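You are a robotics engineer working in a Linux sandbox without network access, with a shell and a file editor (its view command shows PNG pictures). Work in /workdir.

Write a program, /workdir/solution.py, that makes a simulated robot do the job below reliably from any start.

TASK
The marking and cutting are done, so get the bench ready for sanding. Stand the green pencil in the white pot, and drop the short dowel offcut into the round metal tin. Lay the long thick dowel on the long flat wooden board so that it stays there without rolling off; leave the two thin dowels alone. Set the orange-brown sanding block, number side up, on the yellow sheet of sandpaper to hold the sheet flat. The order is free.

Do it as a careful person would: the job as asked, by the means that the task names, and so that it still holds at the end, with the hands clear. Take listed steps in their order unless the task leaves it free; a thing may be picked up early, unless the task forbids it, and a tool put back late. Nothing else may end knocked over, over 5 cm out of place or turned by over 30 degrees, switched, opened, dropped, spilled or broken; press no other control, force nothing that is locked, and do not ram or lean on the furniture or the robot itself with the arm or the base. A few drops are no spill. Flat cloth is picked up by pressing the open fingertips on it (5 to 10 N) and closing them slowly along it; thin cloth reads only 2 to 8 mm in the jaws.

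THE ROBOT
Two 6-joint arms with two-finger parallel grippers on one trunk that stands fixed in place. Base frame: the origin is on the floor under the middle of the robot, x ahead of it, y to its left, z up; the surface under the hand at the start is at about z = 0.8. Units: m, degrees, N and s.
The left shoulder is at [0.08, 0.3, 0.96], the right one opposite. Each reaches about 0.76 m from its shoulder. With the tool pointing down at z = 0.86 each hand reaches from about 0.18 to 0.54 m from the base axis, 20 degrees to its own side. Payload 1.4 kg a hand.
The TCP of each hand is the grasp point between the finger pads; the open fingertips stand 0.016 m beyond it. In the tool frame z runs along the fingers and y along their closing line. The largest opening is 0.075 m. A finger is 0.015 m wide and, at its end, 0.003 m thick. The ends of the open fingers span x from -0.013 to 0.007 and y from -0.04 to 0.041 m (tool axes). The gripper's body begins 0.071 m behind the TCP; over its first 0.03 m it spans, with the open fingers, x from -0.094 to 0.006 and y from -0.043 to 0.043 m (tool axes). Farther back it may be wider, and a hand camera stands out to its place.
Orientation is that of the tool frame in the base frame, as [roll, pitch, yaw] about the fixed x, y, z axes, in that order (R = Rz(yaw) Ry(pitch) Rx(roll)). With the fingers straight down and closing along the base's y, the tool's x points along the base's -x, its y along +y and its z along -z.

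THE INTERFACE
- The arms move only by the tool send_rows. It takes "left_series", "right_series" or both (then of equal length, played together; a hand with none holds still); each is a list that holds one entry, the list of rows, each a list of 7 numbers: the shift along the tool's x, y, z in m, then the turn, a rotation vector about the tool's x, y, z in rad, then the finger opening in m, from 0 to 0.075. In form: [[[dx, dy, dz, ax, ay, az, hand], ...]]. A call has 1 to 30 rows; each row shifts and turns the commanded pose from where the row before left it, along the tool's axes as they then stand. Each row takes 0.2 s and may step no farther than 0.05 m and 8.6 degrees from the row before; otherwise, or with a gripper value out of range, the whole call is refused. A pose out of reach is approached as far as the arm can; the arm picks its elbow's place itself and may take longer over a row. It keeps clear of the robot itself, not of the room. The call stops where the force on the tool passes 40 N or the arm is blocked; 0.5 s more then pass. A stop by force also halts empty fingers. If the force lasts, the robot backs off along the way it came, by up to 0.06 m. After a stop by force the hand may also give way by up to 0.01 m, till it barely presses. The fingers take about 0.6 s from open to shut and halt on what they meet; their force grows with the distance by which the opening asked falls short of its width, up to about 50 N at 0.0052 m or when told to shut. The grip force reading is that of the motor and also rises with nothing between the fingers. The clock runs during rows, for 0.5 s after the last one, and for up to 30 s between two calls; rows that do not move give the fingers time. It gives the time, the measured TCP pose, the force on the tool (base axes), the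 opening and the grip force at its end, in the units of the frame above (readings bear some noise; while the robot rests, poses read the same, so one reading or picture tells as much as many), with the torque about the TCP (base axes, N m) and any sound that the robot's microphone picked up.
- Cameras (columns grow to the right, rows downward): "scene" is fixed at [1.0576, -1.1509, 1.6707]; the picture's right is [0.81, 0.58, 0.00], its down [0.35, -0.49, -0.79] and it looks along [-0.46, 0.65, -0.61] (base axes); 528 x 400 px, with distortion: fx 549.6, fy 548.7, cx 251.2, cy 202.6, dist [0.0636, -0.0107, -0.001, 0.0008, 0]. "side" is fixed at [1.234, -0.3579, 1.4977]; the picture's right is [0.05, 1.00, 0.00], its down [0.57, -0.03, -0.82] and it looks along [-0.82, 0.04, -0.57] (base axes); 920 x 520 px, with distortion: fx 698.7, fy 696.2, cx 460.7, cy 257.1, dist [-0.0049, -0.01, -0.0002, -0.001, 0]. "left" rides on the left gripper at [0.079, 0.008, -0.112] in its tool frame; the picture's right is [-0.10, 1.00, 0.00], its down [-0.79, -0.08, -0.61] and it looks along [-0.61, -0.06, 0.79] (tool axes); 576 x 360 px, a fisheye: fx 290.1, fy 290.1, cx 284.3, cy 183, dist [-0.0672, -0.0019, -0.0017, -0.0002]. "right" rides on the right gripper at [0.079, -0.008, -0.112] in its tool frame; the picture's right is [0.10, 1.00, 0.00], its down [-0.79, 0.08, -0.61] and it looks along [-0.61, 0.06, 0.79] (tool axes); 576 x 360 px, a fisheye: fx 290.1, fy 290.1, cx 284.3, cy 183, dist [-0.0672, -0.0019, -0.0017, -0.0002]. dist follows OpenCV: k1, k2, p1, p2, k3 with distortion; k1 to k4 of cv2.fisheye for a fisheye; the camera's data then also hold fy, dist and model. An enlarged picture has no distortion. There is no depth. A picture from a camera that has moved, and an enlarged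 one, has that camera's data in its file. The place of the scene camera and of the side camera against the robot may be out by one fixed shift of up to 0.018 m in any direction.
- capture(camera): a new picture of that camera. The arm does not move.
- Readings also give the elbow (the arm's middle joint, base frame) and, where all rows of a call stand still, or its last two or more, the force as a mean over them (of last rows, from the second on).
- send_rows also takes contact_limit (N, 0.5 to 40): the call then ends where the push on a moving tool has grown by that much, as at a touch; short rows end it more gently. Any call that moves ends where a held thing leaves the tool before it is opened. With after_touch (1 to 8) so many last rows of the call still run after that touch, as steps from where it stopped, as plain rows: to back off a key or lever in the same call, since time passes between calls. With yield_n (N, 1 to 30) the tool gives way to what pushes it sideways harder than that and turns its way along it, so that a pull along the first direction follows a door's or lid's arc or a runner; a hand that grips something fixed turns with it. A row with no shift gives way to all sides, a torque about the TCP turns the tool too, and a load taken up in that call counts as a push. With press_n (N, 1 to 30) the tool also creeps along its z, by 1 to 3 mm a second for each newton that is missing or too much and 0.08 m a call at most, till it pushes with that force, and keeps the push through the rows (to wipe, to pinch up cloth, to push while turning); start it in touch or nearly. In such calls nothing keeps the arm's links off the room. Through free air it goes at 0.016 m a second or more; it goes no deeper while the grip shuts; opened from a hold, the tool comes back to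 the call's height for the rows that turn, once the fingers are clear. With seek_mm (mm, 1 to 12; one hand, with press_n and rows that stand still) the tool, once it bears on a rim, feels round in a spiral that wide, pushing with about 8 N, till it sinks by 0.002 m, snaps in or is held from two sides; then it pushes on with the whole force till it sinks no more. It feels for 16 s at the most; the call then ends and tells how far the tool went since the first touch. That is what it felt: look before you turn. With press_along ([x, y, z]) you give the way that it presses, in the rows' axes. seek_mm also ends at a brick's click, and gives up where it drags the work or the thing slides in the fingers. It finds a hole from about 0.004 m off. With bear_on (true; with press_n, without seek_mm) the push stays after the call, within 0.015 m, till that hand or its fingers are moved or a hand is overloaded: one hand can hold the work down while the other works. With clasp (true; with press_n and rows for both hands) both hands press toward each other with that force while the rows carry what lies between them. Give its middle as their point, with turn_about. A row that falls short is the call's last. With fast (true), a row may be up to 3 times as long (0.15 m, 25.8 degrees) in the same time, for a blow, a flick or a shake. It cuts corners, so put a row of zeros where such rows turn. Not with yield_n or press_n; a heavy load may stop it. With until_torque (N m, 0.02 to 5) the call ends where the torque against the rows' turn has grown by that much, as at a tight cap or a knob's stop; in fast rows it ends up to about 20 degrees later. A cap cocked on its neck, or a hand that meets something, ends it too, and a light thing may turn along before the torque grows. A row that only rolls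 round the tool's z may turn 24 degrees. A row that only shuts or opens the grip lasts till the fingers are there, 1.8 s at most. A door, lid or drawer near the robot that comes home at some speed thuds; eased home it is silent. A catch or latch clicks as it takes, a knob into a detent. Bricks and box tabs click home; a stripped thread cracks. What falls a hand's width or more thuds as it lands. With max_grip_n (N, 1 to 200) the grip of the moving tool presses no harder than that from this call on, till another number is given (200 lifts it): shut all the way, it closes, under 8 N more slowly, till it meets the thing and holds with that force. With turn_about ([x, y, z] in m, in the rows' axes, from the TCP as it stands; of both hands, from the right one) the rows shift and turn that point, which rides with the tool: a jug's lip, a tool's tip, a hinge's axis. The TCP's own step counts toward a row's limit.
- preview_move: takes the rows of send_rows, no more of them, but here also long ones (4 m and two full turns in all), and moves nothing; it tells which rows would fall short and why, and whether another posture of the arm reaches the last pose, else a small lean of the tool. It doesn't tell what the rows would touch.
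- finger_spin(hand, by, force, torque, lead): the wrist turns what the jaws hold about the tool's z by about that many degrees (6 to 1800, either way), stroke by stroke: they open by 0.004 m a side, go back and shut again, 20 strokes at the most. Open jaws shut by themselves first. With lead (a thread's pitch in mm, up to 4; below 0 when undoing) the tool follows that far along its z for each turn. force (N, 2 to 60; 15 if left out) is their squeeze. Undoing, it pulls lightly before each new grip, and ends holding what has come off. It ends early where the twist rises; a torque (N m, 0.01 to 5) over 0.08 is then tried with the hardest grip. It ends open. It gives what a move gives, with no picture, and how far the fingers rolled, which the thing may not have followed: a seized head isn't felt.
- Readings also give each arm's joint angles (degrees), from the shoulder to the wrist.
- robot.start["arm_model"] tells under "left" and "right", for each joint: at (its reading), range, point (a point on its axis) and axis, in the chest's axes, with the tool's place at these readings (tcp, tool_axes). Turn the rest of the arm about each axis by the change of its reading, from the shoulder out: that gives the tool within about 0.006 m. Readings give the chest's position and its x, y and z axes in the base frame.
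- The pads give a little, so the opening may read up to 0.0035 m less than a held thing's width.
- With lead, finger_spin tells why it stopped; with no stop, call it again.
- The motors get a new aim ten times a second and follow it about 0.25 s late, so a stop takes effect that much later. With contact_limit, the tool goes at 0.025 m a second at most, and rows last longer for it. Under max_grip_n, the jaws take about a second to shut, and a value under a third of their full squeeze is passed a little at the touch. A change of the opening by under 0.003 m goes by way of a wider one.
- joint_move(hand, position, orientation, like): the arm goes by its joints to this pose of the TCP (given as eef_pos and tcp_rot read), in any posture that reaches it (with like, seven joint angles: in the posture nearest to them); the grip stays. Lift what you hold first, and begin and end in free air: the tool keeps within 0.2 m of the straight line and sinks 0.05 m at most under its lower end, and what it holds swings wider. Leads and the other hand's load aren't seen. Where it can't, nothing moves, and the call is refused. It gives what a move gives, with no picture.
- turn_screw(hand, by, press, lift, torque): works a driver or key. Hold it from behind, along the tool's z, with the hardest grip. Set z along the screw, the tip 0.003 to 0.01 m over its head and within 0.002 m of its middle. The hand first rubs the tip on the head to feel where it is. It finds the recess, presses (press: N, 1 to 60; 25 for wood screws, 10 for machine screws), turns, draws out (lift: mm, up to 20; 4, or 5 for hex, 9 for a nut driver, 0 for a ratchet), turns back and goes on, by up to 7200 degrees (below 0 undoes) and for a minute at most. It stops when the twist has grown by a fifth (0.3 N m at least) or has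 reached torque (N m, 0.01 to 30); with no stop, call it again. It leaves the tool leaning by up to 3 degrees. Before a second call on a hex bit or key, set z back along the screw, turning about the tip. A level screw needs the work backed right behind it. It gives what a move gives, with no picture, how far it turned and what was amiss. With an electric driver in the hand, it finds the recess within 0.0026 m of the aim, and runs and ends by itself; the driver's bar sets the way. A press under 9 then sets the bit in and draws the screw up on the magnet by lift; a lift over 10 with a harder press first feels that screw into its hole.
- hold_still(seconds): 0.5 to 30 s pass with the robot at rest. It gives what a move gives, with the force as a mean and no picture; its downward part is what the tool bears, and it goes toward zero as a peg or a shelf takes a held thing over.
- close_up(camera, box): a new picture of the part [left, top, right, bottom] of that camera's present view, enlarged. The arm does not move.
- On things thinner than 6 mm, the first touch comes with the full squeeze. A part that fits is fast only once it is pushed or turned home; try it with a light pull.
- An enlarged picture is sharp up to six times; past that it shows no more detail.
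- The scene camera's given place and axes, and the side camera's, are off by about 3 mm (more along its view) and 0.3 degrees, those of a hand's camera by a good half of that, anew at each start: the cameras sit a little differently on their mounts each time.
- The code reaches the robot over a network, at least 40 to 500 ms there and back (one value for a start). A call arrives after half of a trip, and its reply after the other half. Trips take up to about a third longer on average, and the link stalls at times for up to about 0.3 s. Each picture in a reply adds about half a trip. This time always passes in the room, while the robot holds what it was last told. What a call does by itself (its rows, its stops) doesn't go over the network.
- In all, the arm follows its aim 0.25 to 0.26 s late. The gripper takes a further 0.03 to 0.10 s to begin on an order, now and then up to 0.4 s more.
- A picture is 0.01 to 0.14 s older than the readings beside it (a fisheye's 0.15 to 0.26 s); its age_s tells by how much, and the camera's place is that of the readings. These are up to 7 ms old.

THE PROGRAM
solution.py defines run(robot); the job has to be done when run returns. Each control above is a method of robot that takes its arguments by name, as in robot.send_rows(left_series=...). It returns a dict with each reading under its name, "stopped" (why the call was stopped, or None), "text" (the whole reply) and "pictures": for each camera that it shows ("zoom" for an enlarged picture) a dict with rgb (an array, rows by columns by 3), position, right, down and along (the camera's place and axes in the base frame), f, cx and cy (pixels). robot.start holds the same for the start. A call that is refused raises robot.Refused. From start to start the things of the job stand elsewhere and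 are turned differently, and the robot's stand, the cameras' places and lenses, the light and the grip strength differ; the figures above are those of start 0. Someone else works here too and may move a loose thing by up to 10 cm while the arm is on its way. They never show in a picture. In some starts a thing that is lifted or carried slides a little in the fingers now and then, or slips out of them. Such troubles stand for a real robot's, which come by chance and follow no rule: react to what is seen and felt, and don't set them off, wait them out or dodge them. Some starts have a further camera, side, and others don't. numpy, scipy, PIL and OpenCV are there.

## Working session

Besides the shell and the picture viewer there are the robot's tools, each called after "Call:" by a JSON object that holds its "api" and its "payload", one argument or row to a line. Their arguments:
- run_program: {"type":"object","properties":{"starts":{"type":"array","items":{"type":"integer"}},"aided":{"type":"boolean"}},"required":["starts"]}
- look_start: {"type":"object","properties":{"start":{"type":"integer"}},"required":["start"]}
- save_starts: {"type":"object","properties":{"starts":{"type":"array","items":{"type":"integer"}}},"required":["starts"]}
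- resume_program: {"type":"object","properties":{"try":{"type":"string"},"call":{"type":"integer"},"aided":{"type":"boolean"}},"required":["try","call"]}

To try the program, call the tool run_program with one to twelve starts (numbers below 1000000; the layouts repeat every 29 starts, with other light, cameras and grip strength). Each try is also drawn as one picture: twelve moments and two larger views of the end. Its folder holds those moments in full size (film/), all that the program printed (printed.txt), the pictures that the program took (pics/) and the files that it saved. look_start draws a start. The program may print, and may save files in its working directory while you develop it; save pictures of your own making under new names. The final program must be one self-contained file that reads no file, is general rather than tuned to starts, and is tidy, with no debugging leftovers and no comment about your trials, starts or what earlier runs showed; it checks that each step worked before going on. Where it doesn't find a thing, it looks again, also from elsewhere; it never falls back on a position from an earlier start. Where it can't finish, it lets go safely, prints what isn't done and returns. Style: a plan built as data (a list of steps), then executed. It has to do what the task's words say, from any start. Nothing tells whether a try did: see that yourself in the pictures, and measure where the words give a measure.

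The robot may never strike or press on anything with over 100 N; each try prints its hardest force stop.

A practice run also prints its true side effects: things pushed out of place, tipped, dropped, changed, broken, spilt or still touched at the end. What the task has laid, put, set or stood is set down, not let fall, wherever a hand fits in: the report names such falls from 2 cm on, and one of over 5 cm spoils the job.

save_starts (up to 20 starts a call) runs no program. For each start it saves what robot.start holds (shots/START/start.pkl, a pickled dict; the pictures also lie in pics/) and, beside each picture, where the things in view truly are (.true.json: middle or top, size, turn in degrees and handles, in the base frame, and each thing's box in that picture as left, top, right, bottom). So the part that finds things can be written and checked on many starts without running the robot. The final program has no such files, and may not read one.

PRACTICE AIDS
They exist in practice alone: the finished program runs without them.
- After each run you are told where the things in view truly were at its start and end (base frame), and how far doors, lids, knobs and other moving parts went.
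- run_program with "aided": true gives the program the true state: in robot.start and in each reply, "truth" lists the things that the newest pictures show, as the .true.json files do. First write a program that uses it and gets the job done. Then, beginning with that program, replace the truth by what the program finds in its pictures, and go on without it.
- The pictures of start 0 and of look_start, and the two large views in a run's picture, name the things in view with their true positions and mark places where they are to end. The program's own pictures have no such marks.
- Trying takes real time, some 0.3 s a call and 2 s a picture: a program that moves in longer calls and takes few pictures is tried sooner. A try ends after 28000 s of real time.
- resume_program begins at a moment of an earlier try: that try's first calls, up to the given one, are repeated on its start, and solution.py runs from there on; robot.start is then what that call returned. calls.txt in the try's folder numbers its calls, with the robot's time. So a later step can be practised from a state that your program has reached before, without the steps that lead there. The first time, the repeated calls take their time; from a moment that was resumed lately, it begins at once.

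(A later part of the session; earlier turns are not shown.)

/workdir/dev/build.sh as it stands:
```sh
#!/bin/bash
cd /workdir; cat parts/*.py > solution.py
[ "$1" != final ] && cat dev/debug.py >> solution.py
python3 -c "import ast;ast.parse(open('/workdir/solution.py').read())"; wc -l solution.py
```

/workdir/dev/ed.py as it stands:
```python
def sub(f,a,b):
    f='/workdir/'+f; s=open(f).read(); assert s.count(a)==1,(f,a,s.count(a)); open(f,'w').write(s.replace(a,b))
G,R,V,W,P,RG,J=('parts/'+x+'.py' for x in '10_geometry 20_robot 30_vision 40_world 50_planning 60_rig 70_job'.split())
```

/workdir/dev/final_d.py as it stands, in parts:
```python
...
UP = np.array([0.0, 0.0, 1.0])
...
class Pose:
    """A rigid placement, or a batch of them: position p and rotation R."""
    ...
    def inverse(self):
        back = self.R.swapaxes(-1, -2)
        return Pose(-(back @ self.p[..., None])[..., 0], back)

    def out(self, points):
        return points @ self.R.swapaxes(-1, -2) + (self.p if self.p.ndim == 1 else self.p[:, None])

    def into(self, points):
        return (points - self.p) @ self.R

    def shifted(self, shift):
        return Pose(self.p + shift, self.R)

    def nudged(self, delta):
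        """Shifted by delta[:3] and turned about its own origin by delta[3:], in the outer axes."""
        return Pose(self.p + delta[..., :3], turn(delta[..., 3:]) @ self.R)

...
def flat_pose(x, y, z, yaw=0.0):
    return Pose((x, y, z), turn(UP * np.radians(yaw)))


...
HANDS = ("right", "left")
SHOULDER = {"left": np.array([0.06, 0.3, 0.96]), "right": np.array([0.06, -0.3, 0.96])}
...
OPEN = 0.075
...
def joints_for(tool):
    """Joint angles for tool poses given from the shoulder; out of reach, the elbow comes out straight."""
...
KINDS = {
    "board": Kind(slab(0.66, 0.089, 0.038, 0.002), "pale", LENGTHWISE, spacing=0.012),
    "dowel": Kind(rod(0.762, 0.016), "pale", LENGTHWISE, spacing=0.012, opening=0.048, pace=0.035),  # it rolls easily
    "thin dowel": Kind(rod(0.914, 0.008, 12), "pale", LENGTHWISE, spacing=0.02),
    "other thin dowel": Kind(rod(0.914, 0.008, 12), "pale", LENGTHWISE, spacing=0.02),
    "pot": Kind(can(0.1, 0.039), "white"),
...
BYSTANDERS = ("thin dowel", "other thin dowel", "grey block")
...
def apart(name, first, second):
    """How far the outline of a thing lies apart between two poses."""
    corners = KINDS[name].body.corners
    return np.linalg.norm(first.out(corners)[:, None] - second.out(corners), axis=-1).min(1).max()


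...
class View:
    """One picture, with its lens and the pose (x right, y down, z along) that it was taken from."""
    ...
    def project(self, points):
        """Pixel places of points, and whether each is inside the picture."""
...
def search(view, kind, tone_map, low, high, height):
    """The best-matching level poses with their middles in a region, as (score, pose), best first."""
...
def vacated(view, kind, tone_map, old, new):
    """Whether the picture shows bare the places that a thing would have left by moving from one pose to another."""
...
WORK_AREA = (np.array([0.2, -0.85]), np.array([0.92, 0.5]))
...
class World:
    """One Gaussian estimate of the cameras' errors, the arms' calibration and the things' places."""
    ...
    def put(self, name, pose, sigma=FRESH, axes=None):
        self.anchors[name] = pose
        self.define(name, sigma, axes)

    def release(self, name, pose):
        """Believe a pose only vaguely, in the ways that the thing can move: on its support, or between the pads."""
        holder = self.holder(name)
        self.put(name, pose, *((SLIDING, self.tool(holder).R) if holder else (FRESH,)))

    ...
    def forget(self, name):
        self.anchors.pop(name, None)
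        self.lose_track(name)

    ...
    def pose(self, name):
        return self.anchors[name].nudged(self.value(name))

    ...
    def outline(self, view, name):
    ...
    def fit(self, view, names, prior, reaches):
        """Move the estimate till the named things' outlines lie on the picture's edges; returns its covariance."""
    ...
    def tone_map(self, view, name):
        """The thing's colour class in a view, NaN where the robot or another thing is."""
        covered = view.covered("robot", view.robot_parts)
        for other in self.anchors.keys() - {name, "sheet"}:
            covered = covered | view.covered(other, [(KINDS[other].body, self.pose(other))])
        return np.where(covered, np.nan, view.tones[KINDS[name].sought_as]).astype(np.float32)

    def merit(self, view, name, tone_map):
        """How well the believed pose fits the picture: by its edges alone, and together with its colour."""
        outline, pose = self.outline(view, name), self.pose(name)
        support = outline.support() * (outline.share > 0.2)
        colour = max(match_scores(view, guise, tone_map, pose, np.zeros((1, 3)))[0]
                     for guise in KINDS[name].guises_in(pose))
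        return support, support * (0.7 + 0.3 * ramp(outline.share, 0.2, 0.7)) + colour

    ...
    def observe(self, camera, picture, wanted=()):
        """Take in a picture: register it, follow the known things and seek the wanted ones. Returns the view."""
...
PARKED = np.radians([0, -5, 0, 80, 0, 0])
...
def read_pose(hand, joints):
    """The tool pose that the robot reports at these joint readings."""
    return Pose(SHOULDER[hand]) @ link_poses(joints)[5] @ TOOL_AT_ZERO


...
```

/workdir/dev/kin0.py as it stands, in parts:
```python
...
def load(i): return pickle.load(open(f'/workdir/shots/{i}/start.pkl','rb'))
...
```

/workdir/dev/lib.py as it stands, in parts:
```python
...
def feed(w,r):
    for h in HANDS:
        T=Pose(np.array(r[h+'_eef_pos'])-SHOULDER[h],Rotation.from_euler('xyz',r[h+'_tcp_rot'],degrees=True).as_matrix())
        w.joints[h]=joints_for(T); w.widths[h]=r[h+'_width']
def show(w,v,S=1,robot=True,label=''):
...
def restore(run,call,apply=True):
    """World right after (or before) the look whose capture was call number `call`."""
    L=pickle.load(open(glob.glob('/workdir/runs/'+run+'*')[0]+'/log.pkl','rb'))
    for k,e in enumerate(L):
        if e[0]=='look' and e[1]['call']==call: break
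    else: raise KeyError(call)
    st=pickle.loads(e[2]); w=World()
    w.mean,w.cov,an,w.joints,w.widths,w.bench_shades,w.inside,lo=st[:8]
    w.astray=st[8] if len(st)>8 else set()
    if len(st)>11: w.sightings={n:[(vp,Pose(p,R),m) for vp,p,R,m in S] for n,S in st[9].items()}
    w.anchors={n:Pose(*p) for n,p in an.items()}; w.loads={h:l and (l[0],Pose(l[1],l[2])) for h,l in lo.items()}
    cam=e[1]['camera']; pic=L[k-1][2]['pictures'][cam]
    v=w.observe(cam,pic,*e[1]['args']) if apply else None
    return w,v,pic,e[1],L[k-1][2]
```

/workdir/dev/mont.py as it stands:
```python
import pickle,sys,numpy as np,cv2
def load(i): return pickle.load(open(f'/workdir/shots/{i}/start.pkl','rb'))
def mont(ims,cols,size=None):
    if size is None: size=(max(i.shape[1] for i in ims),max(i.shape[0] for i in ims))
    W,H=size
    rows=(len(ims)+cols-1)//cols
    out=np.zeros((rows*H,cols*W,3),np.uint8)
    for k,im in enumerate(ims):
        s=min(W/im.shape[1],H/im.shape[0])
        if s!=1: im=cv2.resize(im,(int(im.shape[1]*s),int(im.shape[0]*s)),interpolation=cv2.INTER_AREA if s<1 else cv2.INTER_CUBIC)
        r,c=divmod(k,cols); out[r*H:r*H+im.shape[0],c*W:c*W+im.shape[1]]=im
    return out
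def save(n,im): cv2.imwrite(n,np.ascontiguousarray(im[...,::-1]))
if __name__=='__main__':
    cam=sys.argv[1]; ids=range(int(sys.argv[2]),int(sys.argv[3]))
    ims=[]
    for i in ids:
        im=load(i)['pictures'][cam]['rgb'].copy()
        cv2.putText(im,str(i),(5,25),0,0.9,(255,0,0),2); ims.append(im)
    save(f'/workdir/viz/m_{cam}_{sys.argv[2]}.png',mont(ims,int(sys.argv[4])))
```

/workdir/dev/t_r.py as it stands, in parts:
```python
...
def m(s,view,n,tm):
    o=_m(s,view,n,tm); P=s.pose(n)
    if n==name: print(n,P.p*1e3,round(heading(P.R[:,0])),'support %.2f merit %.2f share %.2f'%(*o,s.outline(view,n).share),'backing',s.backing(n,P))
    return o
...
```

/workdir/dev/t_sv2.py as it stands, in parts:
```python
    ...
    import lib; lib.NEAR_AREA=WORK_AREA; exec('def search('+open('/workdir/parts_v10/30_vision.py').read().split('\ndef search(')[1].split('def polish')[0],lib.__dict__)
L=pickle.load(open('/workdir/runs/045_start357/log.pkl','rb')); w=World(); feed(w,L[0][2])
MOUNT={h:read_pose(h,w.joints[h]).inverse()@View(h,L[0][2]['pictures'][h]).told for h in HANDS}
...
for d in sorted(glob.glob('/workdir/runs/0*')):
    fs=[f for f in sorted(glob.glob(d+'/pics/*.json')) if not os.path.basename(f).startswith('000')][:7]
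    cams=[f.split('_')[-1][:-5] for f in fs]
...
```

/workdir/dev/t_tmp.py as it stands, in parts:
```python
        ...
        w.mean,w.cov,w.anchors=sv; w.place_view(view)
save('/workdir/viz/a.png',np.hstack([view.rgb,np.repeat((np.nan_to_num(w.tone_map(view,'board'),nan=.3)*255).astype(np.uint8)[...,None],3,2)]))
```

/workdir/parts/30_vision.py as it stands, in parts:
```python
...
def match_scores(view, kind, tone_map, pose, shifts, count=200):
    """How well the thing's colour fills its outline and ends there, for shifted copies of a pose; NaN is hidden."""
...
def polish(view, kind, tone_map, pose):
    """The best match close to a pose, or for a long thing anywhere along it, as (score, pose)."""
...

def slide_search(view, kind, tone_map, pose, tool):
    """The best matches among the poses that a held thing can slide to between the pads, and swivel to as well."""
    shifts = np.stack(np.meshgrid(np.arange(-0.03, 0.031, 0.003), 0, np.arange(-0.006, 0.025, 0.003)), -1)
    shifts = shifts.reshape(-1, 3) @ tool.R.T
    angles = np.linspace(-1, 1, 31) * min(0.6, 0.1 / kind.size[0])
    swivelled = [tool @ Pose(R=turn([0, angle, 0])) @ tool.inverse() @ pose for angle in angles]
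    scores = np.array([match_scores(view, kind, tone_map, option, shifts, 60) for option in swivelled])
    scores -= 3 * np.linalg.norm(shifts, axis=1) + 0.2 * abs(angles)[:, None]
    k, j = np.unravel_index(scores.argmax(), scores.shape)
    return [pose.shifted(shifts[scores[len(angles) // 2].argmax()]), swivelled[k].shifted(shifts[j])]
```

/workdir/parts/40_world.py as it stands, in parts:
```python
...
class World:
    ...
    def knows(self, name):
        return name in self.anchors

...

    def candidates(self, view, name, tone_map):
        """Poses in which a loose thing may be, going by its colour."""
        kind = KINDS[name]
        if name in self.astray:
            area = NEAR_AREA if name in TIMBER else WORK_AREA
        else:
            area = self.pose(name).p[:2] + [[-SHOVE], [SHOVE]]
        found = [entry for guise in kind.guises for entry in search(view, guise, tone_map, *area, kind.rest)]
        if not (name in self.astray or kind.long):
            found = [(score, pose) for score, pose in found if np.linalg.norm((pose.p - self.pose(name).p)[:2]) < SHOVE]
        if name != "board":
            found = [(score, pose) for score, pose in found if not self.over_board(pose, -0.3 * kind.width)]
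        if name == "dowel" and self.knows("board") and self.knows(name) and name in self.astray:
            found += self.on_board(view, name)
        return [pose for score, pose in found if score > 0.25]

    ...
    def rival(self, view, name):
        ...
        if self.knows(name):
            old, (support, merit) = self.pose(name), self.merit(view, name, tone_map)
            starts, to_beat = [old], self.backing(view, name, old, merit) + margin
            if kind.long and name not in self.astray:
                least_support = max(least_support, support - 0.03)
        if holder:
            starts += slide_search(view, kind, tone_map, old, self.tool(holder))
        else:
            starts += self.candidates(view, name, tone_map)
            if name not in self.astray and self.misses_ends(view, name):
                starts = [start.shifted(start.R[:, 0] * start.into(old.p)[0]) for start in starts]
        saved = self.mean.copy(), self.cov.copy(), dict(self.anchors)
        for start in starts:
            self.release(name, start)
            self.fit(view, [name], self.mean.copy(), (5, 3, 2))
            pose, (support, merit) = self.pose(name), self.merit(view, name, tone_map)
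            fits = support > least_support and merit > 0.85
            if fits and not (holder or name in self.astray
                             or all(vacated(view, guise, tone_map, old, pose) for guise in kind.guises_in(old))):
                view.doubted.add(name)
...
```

```bash
cd /workdir/dev && cat > t_sh3.py <<'EOF'
from lib import *
import os
L=pickle.load(open('/workdir/runs/045_start357/log.pkl','rb')); w=World(); feed(w,L[0][2])
MOUNT={h:read_pose(h,w.joints[h]).inverse()@View(h,L[0][2]['pictures'][h]).told for h in HANDS}
d='/workdir/runs/050_start396'
fs=[f for f in sorted(glob.glob(d+'/pics/*.json')) if not os.path.basename(f).startswith('000')]
def look(f,wanted):
    c=f.split('_')[-1][:-5]
    pic=json.load(open(f)); pic['rgb']=cv2.imread(f[:-5]+'.png')[...,::-1].copy()
    for h in HANDS: w.joints[h]=PARKED; w.widths[h]=OPEN
    if c in HANDS: X=View(c,pic).told@MOUNT[c].inverse(); w.joints[c]=joints_for(Pose(X.p-SHOULDER[c],X.R))
    return w.observe(c,pic,[k for k in wanted if c not in HANDS or k not in BYSTANDERS])
if not os.path.exists('/tmp/w396.pkl'):
    w=World()
    for f in fs[:7]: look(f,[k for k in KINDS if (k in w.astray or KINDS[k].long)])
    pickle.dump(w,open('/tmp/w396.pkl','wb'))
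w=pickle.load(open('/tmp/w396.pkl','rb'))
off=w.pose('sheet').p-(.57,-.16,.8); off[2]=0; print('off',off*1e3)
w.put('dowel',w.pose('board').shifted(UP*.035)); w.forget('offcut'); w.put('block',flat_pose(.579,-.157,.816,10).shifted(off))
T=flat_pose(.594,-.151,KINDS['sheet'].rest,6).shifted(off); ims=[]
for n in (151,152,156,160,164):
    f=glob.glob(d+f'/pics/{n}_*.json')[0]; v=look(f,['sheet','block'])
    tm=w.tone_map(v,'sheet'); k=KINDS['sheet']
    print(n,v.camera,'belief err',round(apart('sheet',w.pose('sheet'),T)*1e3),'merit',np.round(w.merit(v,'sheet',tm),2).tolist(),'seen' if 'sheet' in v.seen else '',v.doubted,'cands',[(round(float(s),2),round(apart('sheet',p,T)*1e3)) for s,p in search(v,k,tm,*WORK_AREA,k.rest)])
    w2=copy.deepcopy(w); w2.release('sheet',T); w2.fit(v,['sheet'],w2.mean.copy(),(5,3,2)); o=w2.outline(v,'sheet')
    print('   true: support %.2f merit %.2f'%w2.merit(v,'sheet',tm),'share %.2f'%o.share,'vacated',vacated(v,k,tm,w.pose('sheet'),w2.pose('sheet')))
    uv,ok=v.project(T.p[None]); x,y=uv[0].astype(int); R=70 if v.camera=='scene' else 110
    def crop(a):
        a=np.pad(a,((300,300),(300,300),(0,0))); return cv2.resize(a[y+300-R:y+300+R,x+300-R:x+300+R],(300,300),interpolation=cv2.INTER_AREA)
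    g=lambda t:np.where(np.isnan(t)[...,None],np.array([0,0,120]),np.repeat((np.nan_to_num(t)*255)[...,None],3,2)).astype(np.uint8)
    ims+=[crop(v.rgb),crop(show(w,v,robot=False)),crop(show(w2,v,robot=False)),crop(g(tm))]
save('/workdir/viz/a.png',mont(ims,4,(300,300)))
EOF
timeout 400 python3 t_sh3.py
```

```text
off [ 5.  -2.2  0. ]
151 scene belief err 31 merit [0.16, 0.18]  {'sheet'} cands []
   true: support 0.97 merit 1.19 share 0.60 vacated True
152 side belief err 31 merit [0.14, 0.21]  {'sheet'} cands [(0.26, 21)]
   true: support 0.99 merit 1.44 share 0.85 vacated True
156 right belief err 31 merit [0.0, 0.04]  {'sheet'} cands []
   true: support 1.00 merit 1.30 share 0.75 vacated True
160 right belief err 31 merit [0.0, -0.06]  {'sheet'} cands []
   true: support 1.00 merit 1.27 share 0.78 vacated True
164 right belief err 31 merit [0.06, 0.01]  {'sheet'} cands []
   true: support 1.00 merit 1.09 share 0.55 vacated True
```

View /workdir/viz/a.png

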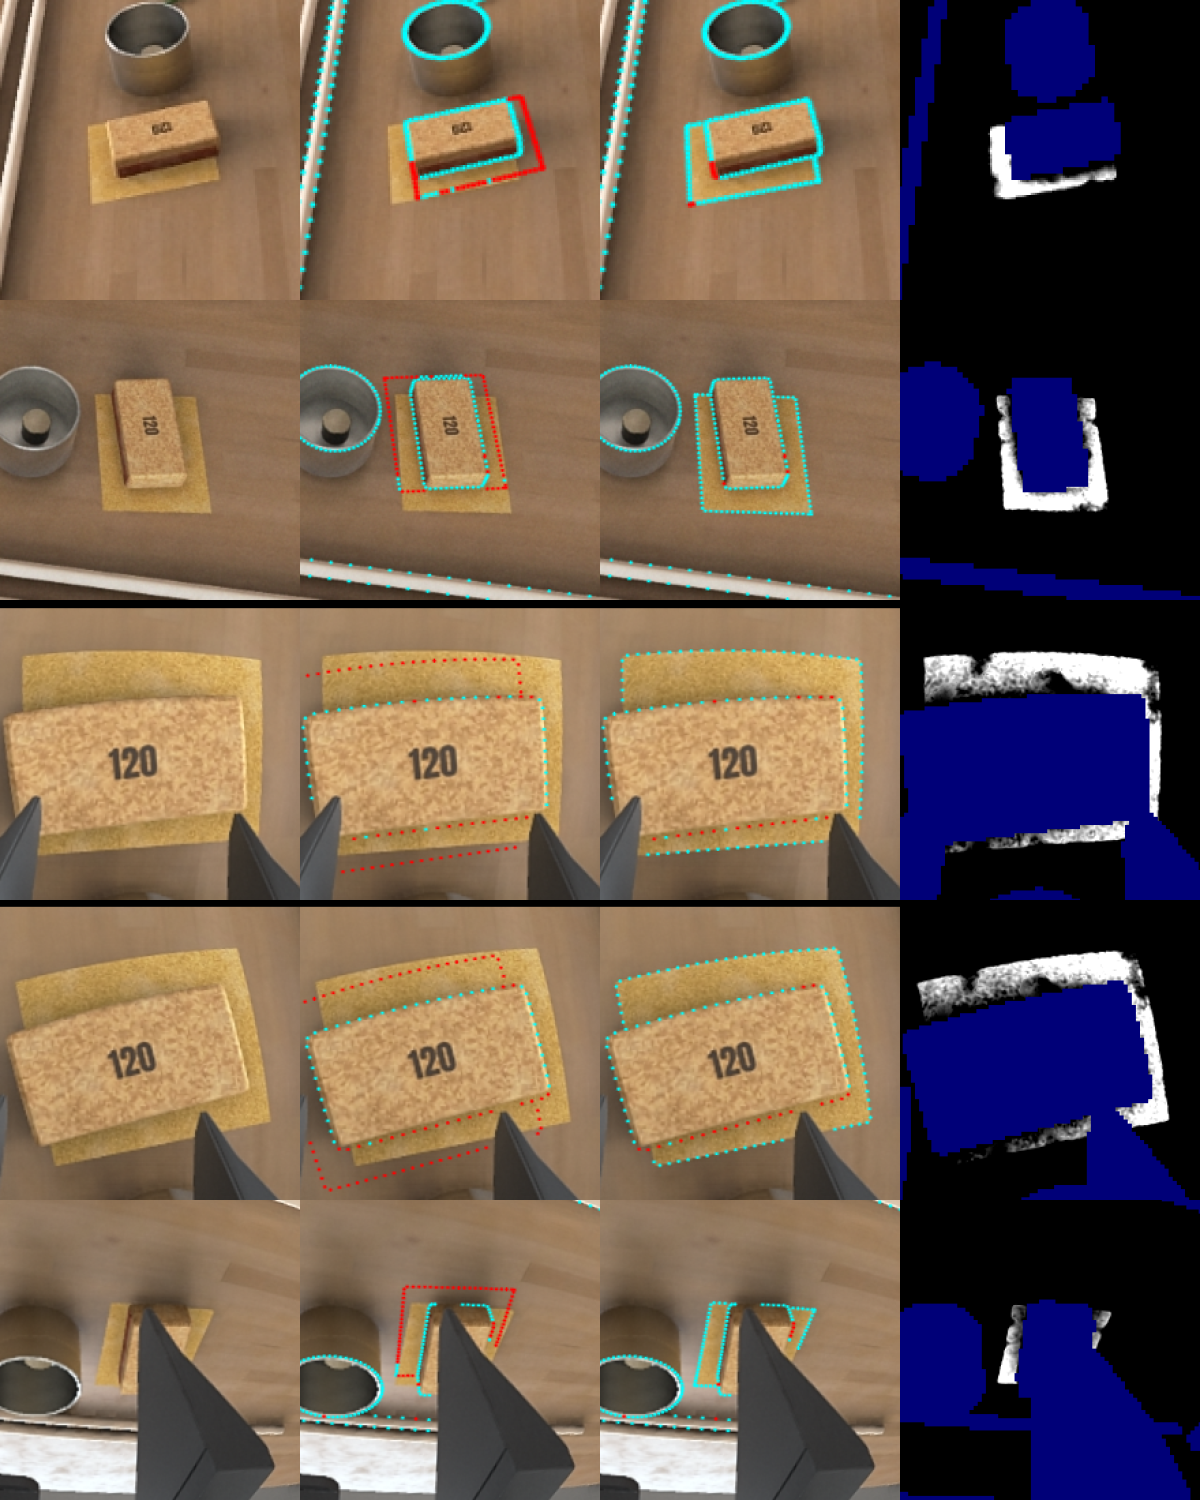

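```bash
cd /workdir/dev && cat > e.py <<'EOF'
from ed import *
sub(V,'''def slide_search(''','''def skid_search(view, kind, tone_map, pose):
    """The best match, by its border alone, among the poses that a flat thing can skid to under a load."""
    near = np.arange(-0.06, 0.061, 0.005)
    shifts = np.stack(np.meshgrid(near, near, 0), -1).reshape(-1, 3)
    turned = [pose.nudged(np.r_[0, 0, 0, UP * angle]) for angle in np.radians(np.arange(-20, 21, 5))]
    scores = np.array([match_scores(view, kind, tone_map, option, shifts, 60) for option in turned])
    k, j = np.unravel_index(scores.argmax(), scores.shape)
    return polish(view, kind, tone_map, turned[k].shifted(shifts[j]))[1]


def slide_search(''')
sub(W,'''            starts += self.candidates(view, name, tone_map)
''','''            starts += self.candidates(view, name, tone_map)
            if name == "sheet" and old and self.knows("block") and self.lies_over("block", name):
                starts.append(skid_search(view, kind, tone_map, old))
''')
sub(W,'''    def candidates(self''','''    def lies_over(self, name, support):
        """Whether some of a thing is over a flat thing."""
        outline = self.pose(support).into(self.pose(name).out(KINDS[name].dots))
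        return (abs(outline[:, :2]) < KINDS[support].size[:2] / 2).all(1).any()

    def candidates(self''')
EOF
grep -n "on_sheet" ../parts/*.py; python3 e.py; timeout 400 python3 t_sh3.py; tail -c 300 ../parts/30_vision.py; head -c 200 ../parts/40_world.py
```

```text
../parts/50_planning.py:319:        on_sheet = abs(world.pose("sheet").into(outcome.out(KINDS[name].dots))) < KINDS["sheet"].size / 2
../parts/50_planning.py:320:        cost = (grip.cost if grip else np.inf) + 10 * inward + abs(angle) / 20 + 5 * on_sheet[:, :2].all(1).any()
../parts/70_job.py:373:def block_lies_on_sheet(rig):
../parts/70_job.py:401:    Step("set the sanding block on the sandpaper", "block", "sheet", block_grips, onto_sheet, block_lies_on_sheet,
off [ 5.  -2.2  0. ]
151 scene belief err 0 merit [0.97, 1.19] seen set() cands []
   true: support 0.97 merit 1.19 share 0.60 vacated True
152 side belief err 1 merit [0.99, 1.44] seen set() cands [(0.26, 21)]
   true: support 0.99 merit 1.44 share 0.85 vacated True
156 right belief err 1 merit [1.0, 1.29] seen set() cands []
   true: support 1.00 merit 1.30 share 0.75 vacated True
160 right belief err 1 merit [1.0, 1.27] seen set() cands []
   true: support 1.00 merit 1.27 share 0.78 vacated True
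164 right belief err 1 merit [0.99, 1.09] seen set() cands []
   true: support 1.00 merit 1.09 share 0.55 vacated True
ind, tone_map, option, shifts, 60) for option in swivelled])
    scores -= 3 * np.linalg.norm(shifts, axis=1) + 0.2 * abs(angles)[:, None]
    k, j = np.unravel_index(scores.argmax(), scores.shape)
    return [pose.shifted(shifts[scores[len(angles) // 2].argmax()]), swivelled[k].shifted(shifts[j])]

# ---------------------------------------------------------------- what is believed about the bench and the robot

WORK_AREA = (np.array([0.2, -0.85]), np.array([0.92, 0.5]))
NEAR_AREA = (WORK_AREA[0
```

```bash
cd /workdir/dev && python3 - <<'EOF'
from mont import load,mont,save
import cv2
ims=[]
for f in ('136_right','139_side','238_side','257_side','263_scene','249_right'):
    im=cv2.imread(f'/workdir/runs/050_start397/pics/{f}.png')[...,::-1].copy(); ims.append(im)
save('/workdir/viz/b.png',mont(ims,3,(600,380)))
EOF
```

```text
(no output)
```

View /workdir/viz/b.png

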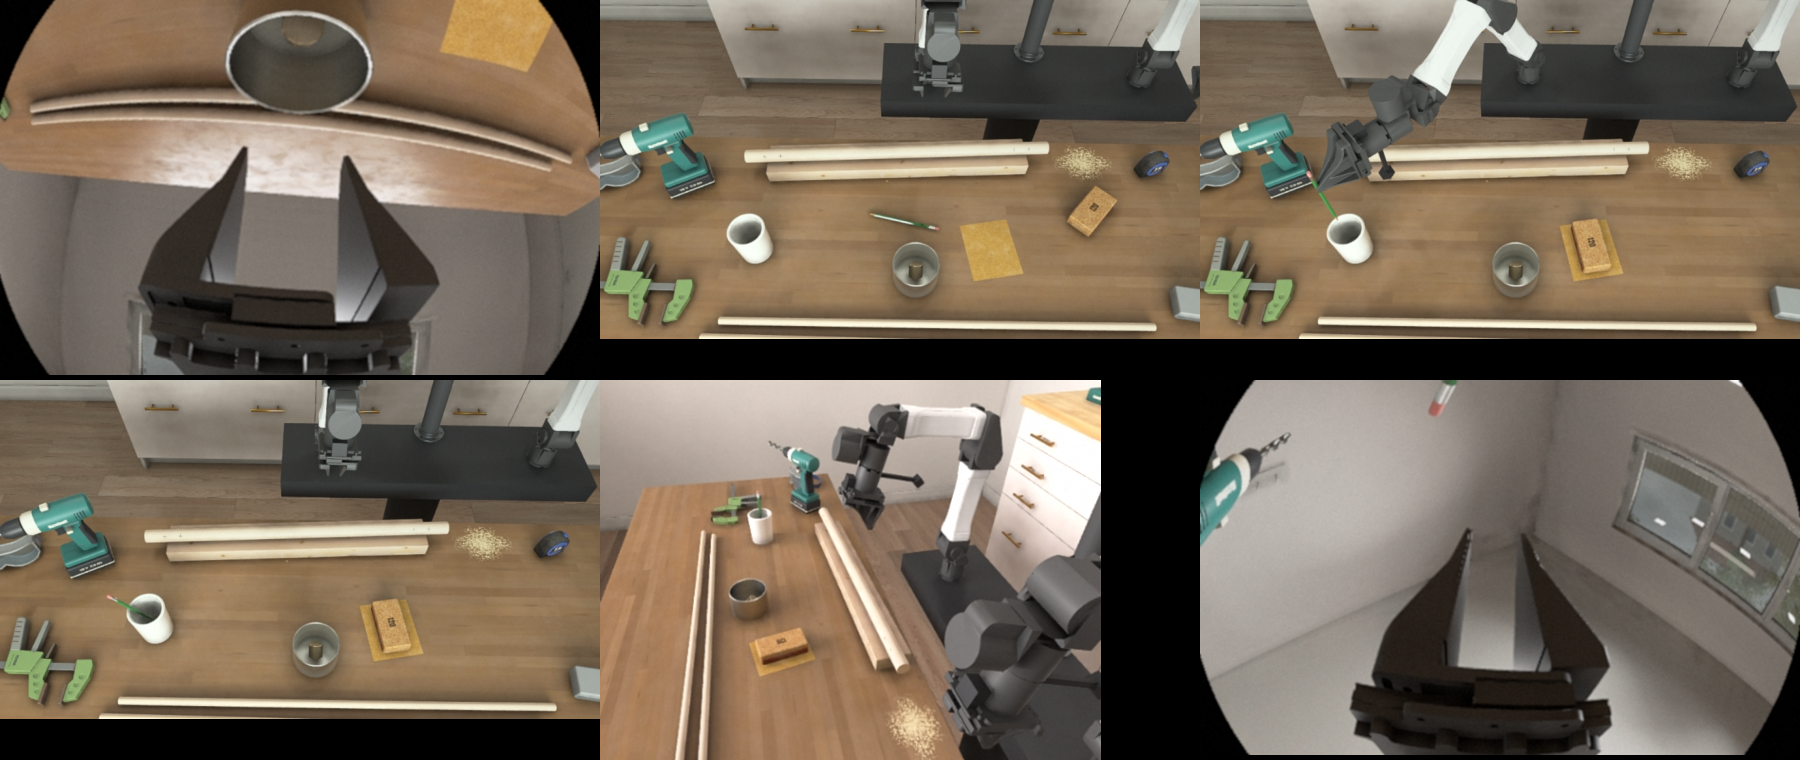

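```bash
cd /workdir/dev && cat > e.py <<'EOF'
from ed import *
sub(W,'''    def lies_over(self, name, support):
        """Whether some of a thing is over a flat thing."""
        outline = self.pose(support).into(self.pose(name).out(KINDS[name].dots))
        return (abs(outline[:, :2]) < KINDS[support].size[:2] / 2).all(1).any()
''','''    def over_sheet(self, name, pose):
        """Whether some of a thing in this pose is over the sheet."""
        outline = self.pose("sheet").into(pose.out(KINDS[name].dots))
        return (abs(outline[:, :2]) < KINDS["sheet"].size[:2] / 2).all(1).any()
''')
sub(W,'''self.lies_over("block", name):''','''self.over_sheet("block", self.pose("block")):''')
sub(P,'''        on_sheet = abs(world.pose("sheet").into(outcome.out(KINDS[name].dots))) < KINDS["sheet"].size / 2
''','')
sub(P,'''5 * on_sheet[:, :2].all(1).any()''','''5 * world.over_sheet(name, outcome)''')
sub(V,'''swivelled[k].shifted(shifts[j])]
''','''swivelled[k].shifted(shifts[j])]

''')
EOF
python3 e.py && timeout 300 python3 t_sh3.py | head -5; cd /workdir && dev/build.sh final && cp solution.py dev/final_e.py && awk 'length>120{print FILENAME": "FNR": "length}' solution.py; diff dev/final_d.py solution.py
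```

```text
off [ 5.  -2.2  0. ]
151 scene belief err 0 merit [0.97, 1.19] seen set() cands []
   true: support 0.97 merit 1.19 share 0.60 vacated True
152 side belief err 1 merit [0.99, 1.44] seen set() cands [(0.26, 21)]
   true: support 0.99 merit 1.44 share 0.85 vacated True
1894 solution.py
510a511,520
> def skid_search(view, kind, tone_map, pose):
>     """The best match, by its border alone, among the poses that a flat thing can skid to under a load."""
>     near = np.arange(-0.06, 0.061, 0.005)
>     shifts = np.stack(np.meshgrid(near, near, 0), -1).reshape(-1, 3)
>     turned = [pose.nudged(np.r_[0, 0, 0, UP * angle]) for angle in np.radians(np.arange(-20, 21, 5))]
>     scores = np.array([match_scores(view, kind, tone_map, option, shifts, 60) for option in turned])
>     k, j = np.unravel_index(scores.argmax(), scores.shape)
>     return polish(view, kind, tone_map, turned[k].shifted(shifts[j]))[1]
> 
> 
521a532
> 
777a789,793
>     def over_sheet(self, name, pose):
>         """Whether some of a thing in this pose is over the sheet."""
>         outline = self.pose("sheet").into(pose.out(KINDS[name].dots))
>         return (abs(outline[:, :2]) < KINDS["sheet"].size[:2] / 2).all(1).any()
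> 
831a848,849
>             if name == "sheet" and old and self.knows("block") and self.over_sheet("block", self.pose("block")):
>                 starts.append(skid_search(view, kind, tone_map, old))
1237,1238c1255
<         on_sheet = abs(world.pose("sheet").into(outcome.out(KINDS[name].dots))) < KINDS["sheet"].size / 2
<         cost = (grip.cost if grip else np.inf) + 10 * inward + abs(angle) / 20 + 5 * on_sheet[:, :2].all(1).any()
---
>         cost = (grip.cost if grip else np.inf) + 10 * inward + abs(angle) / 20 + 5 * world.over_sheet(name, outcome)
```

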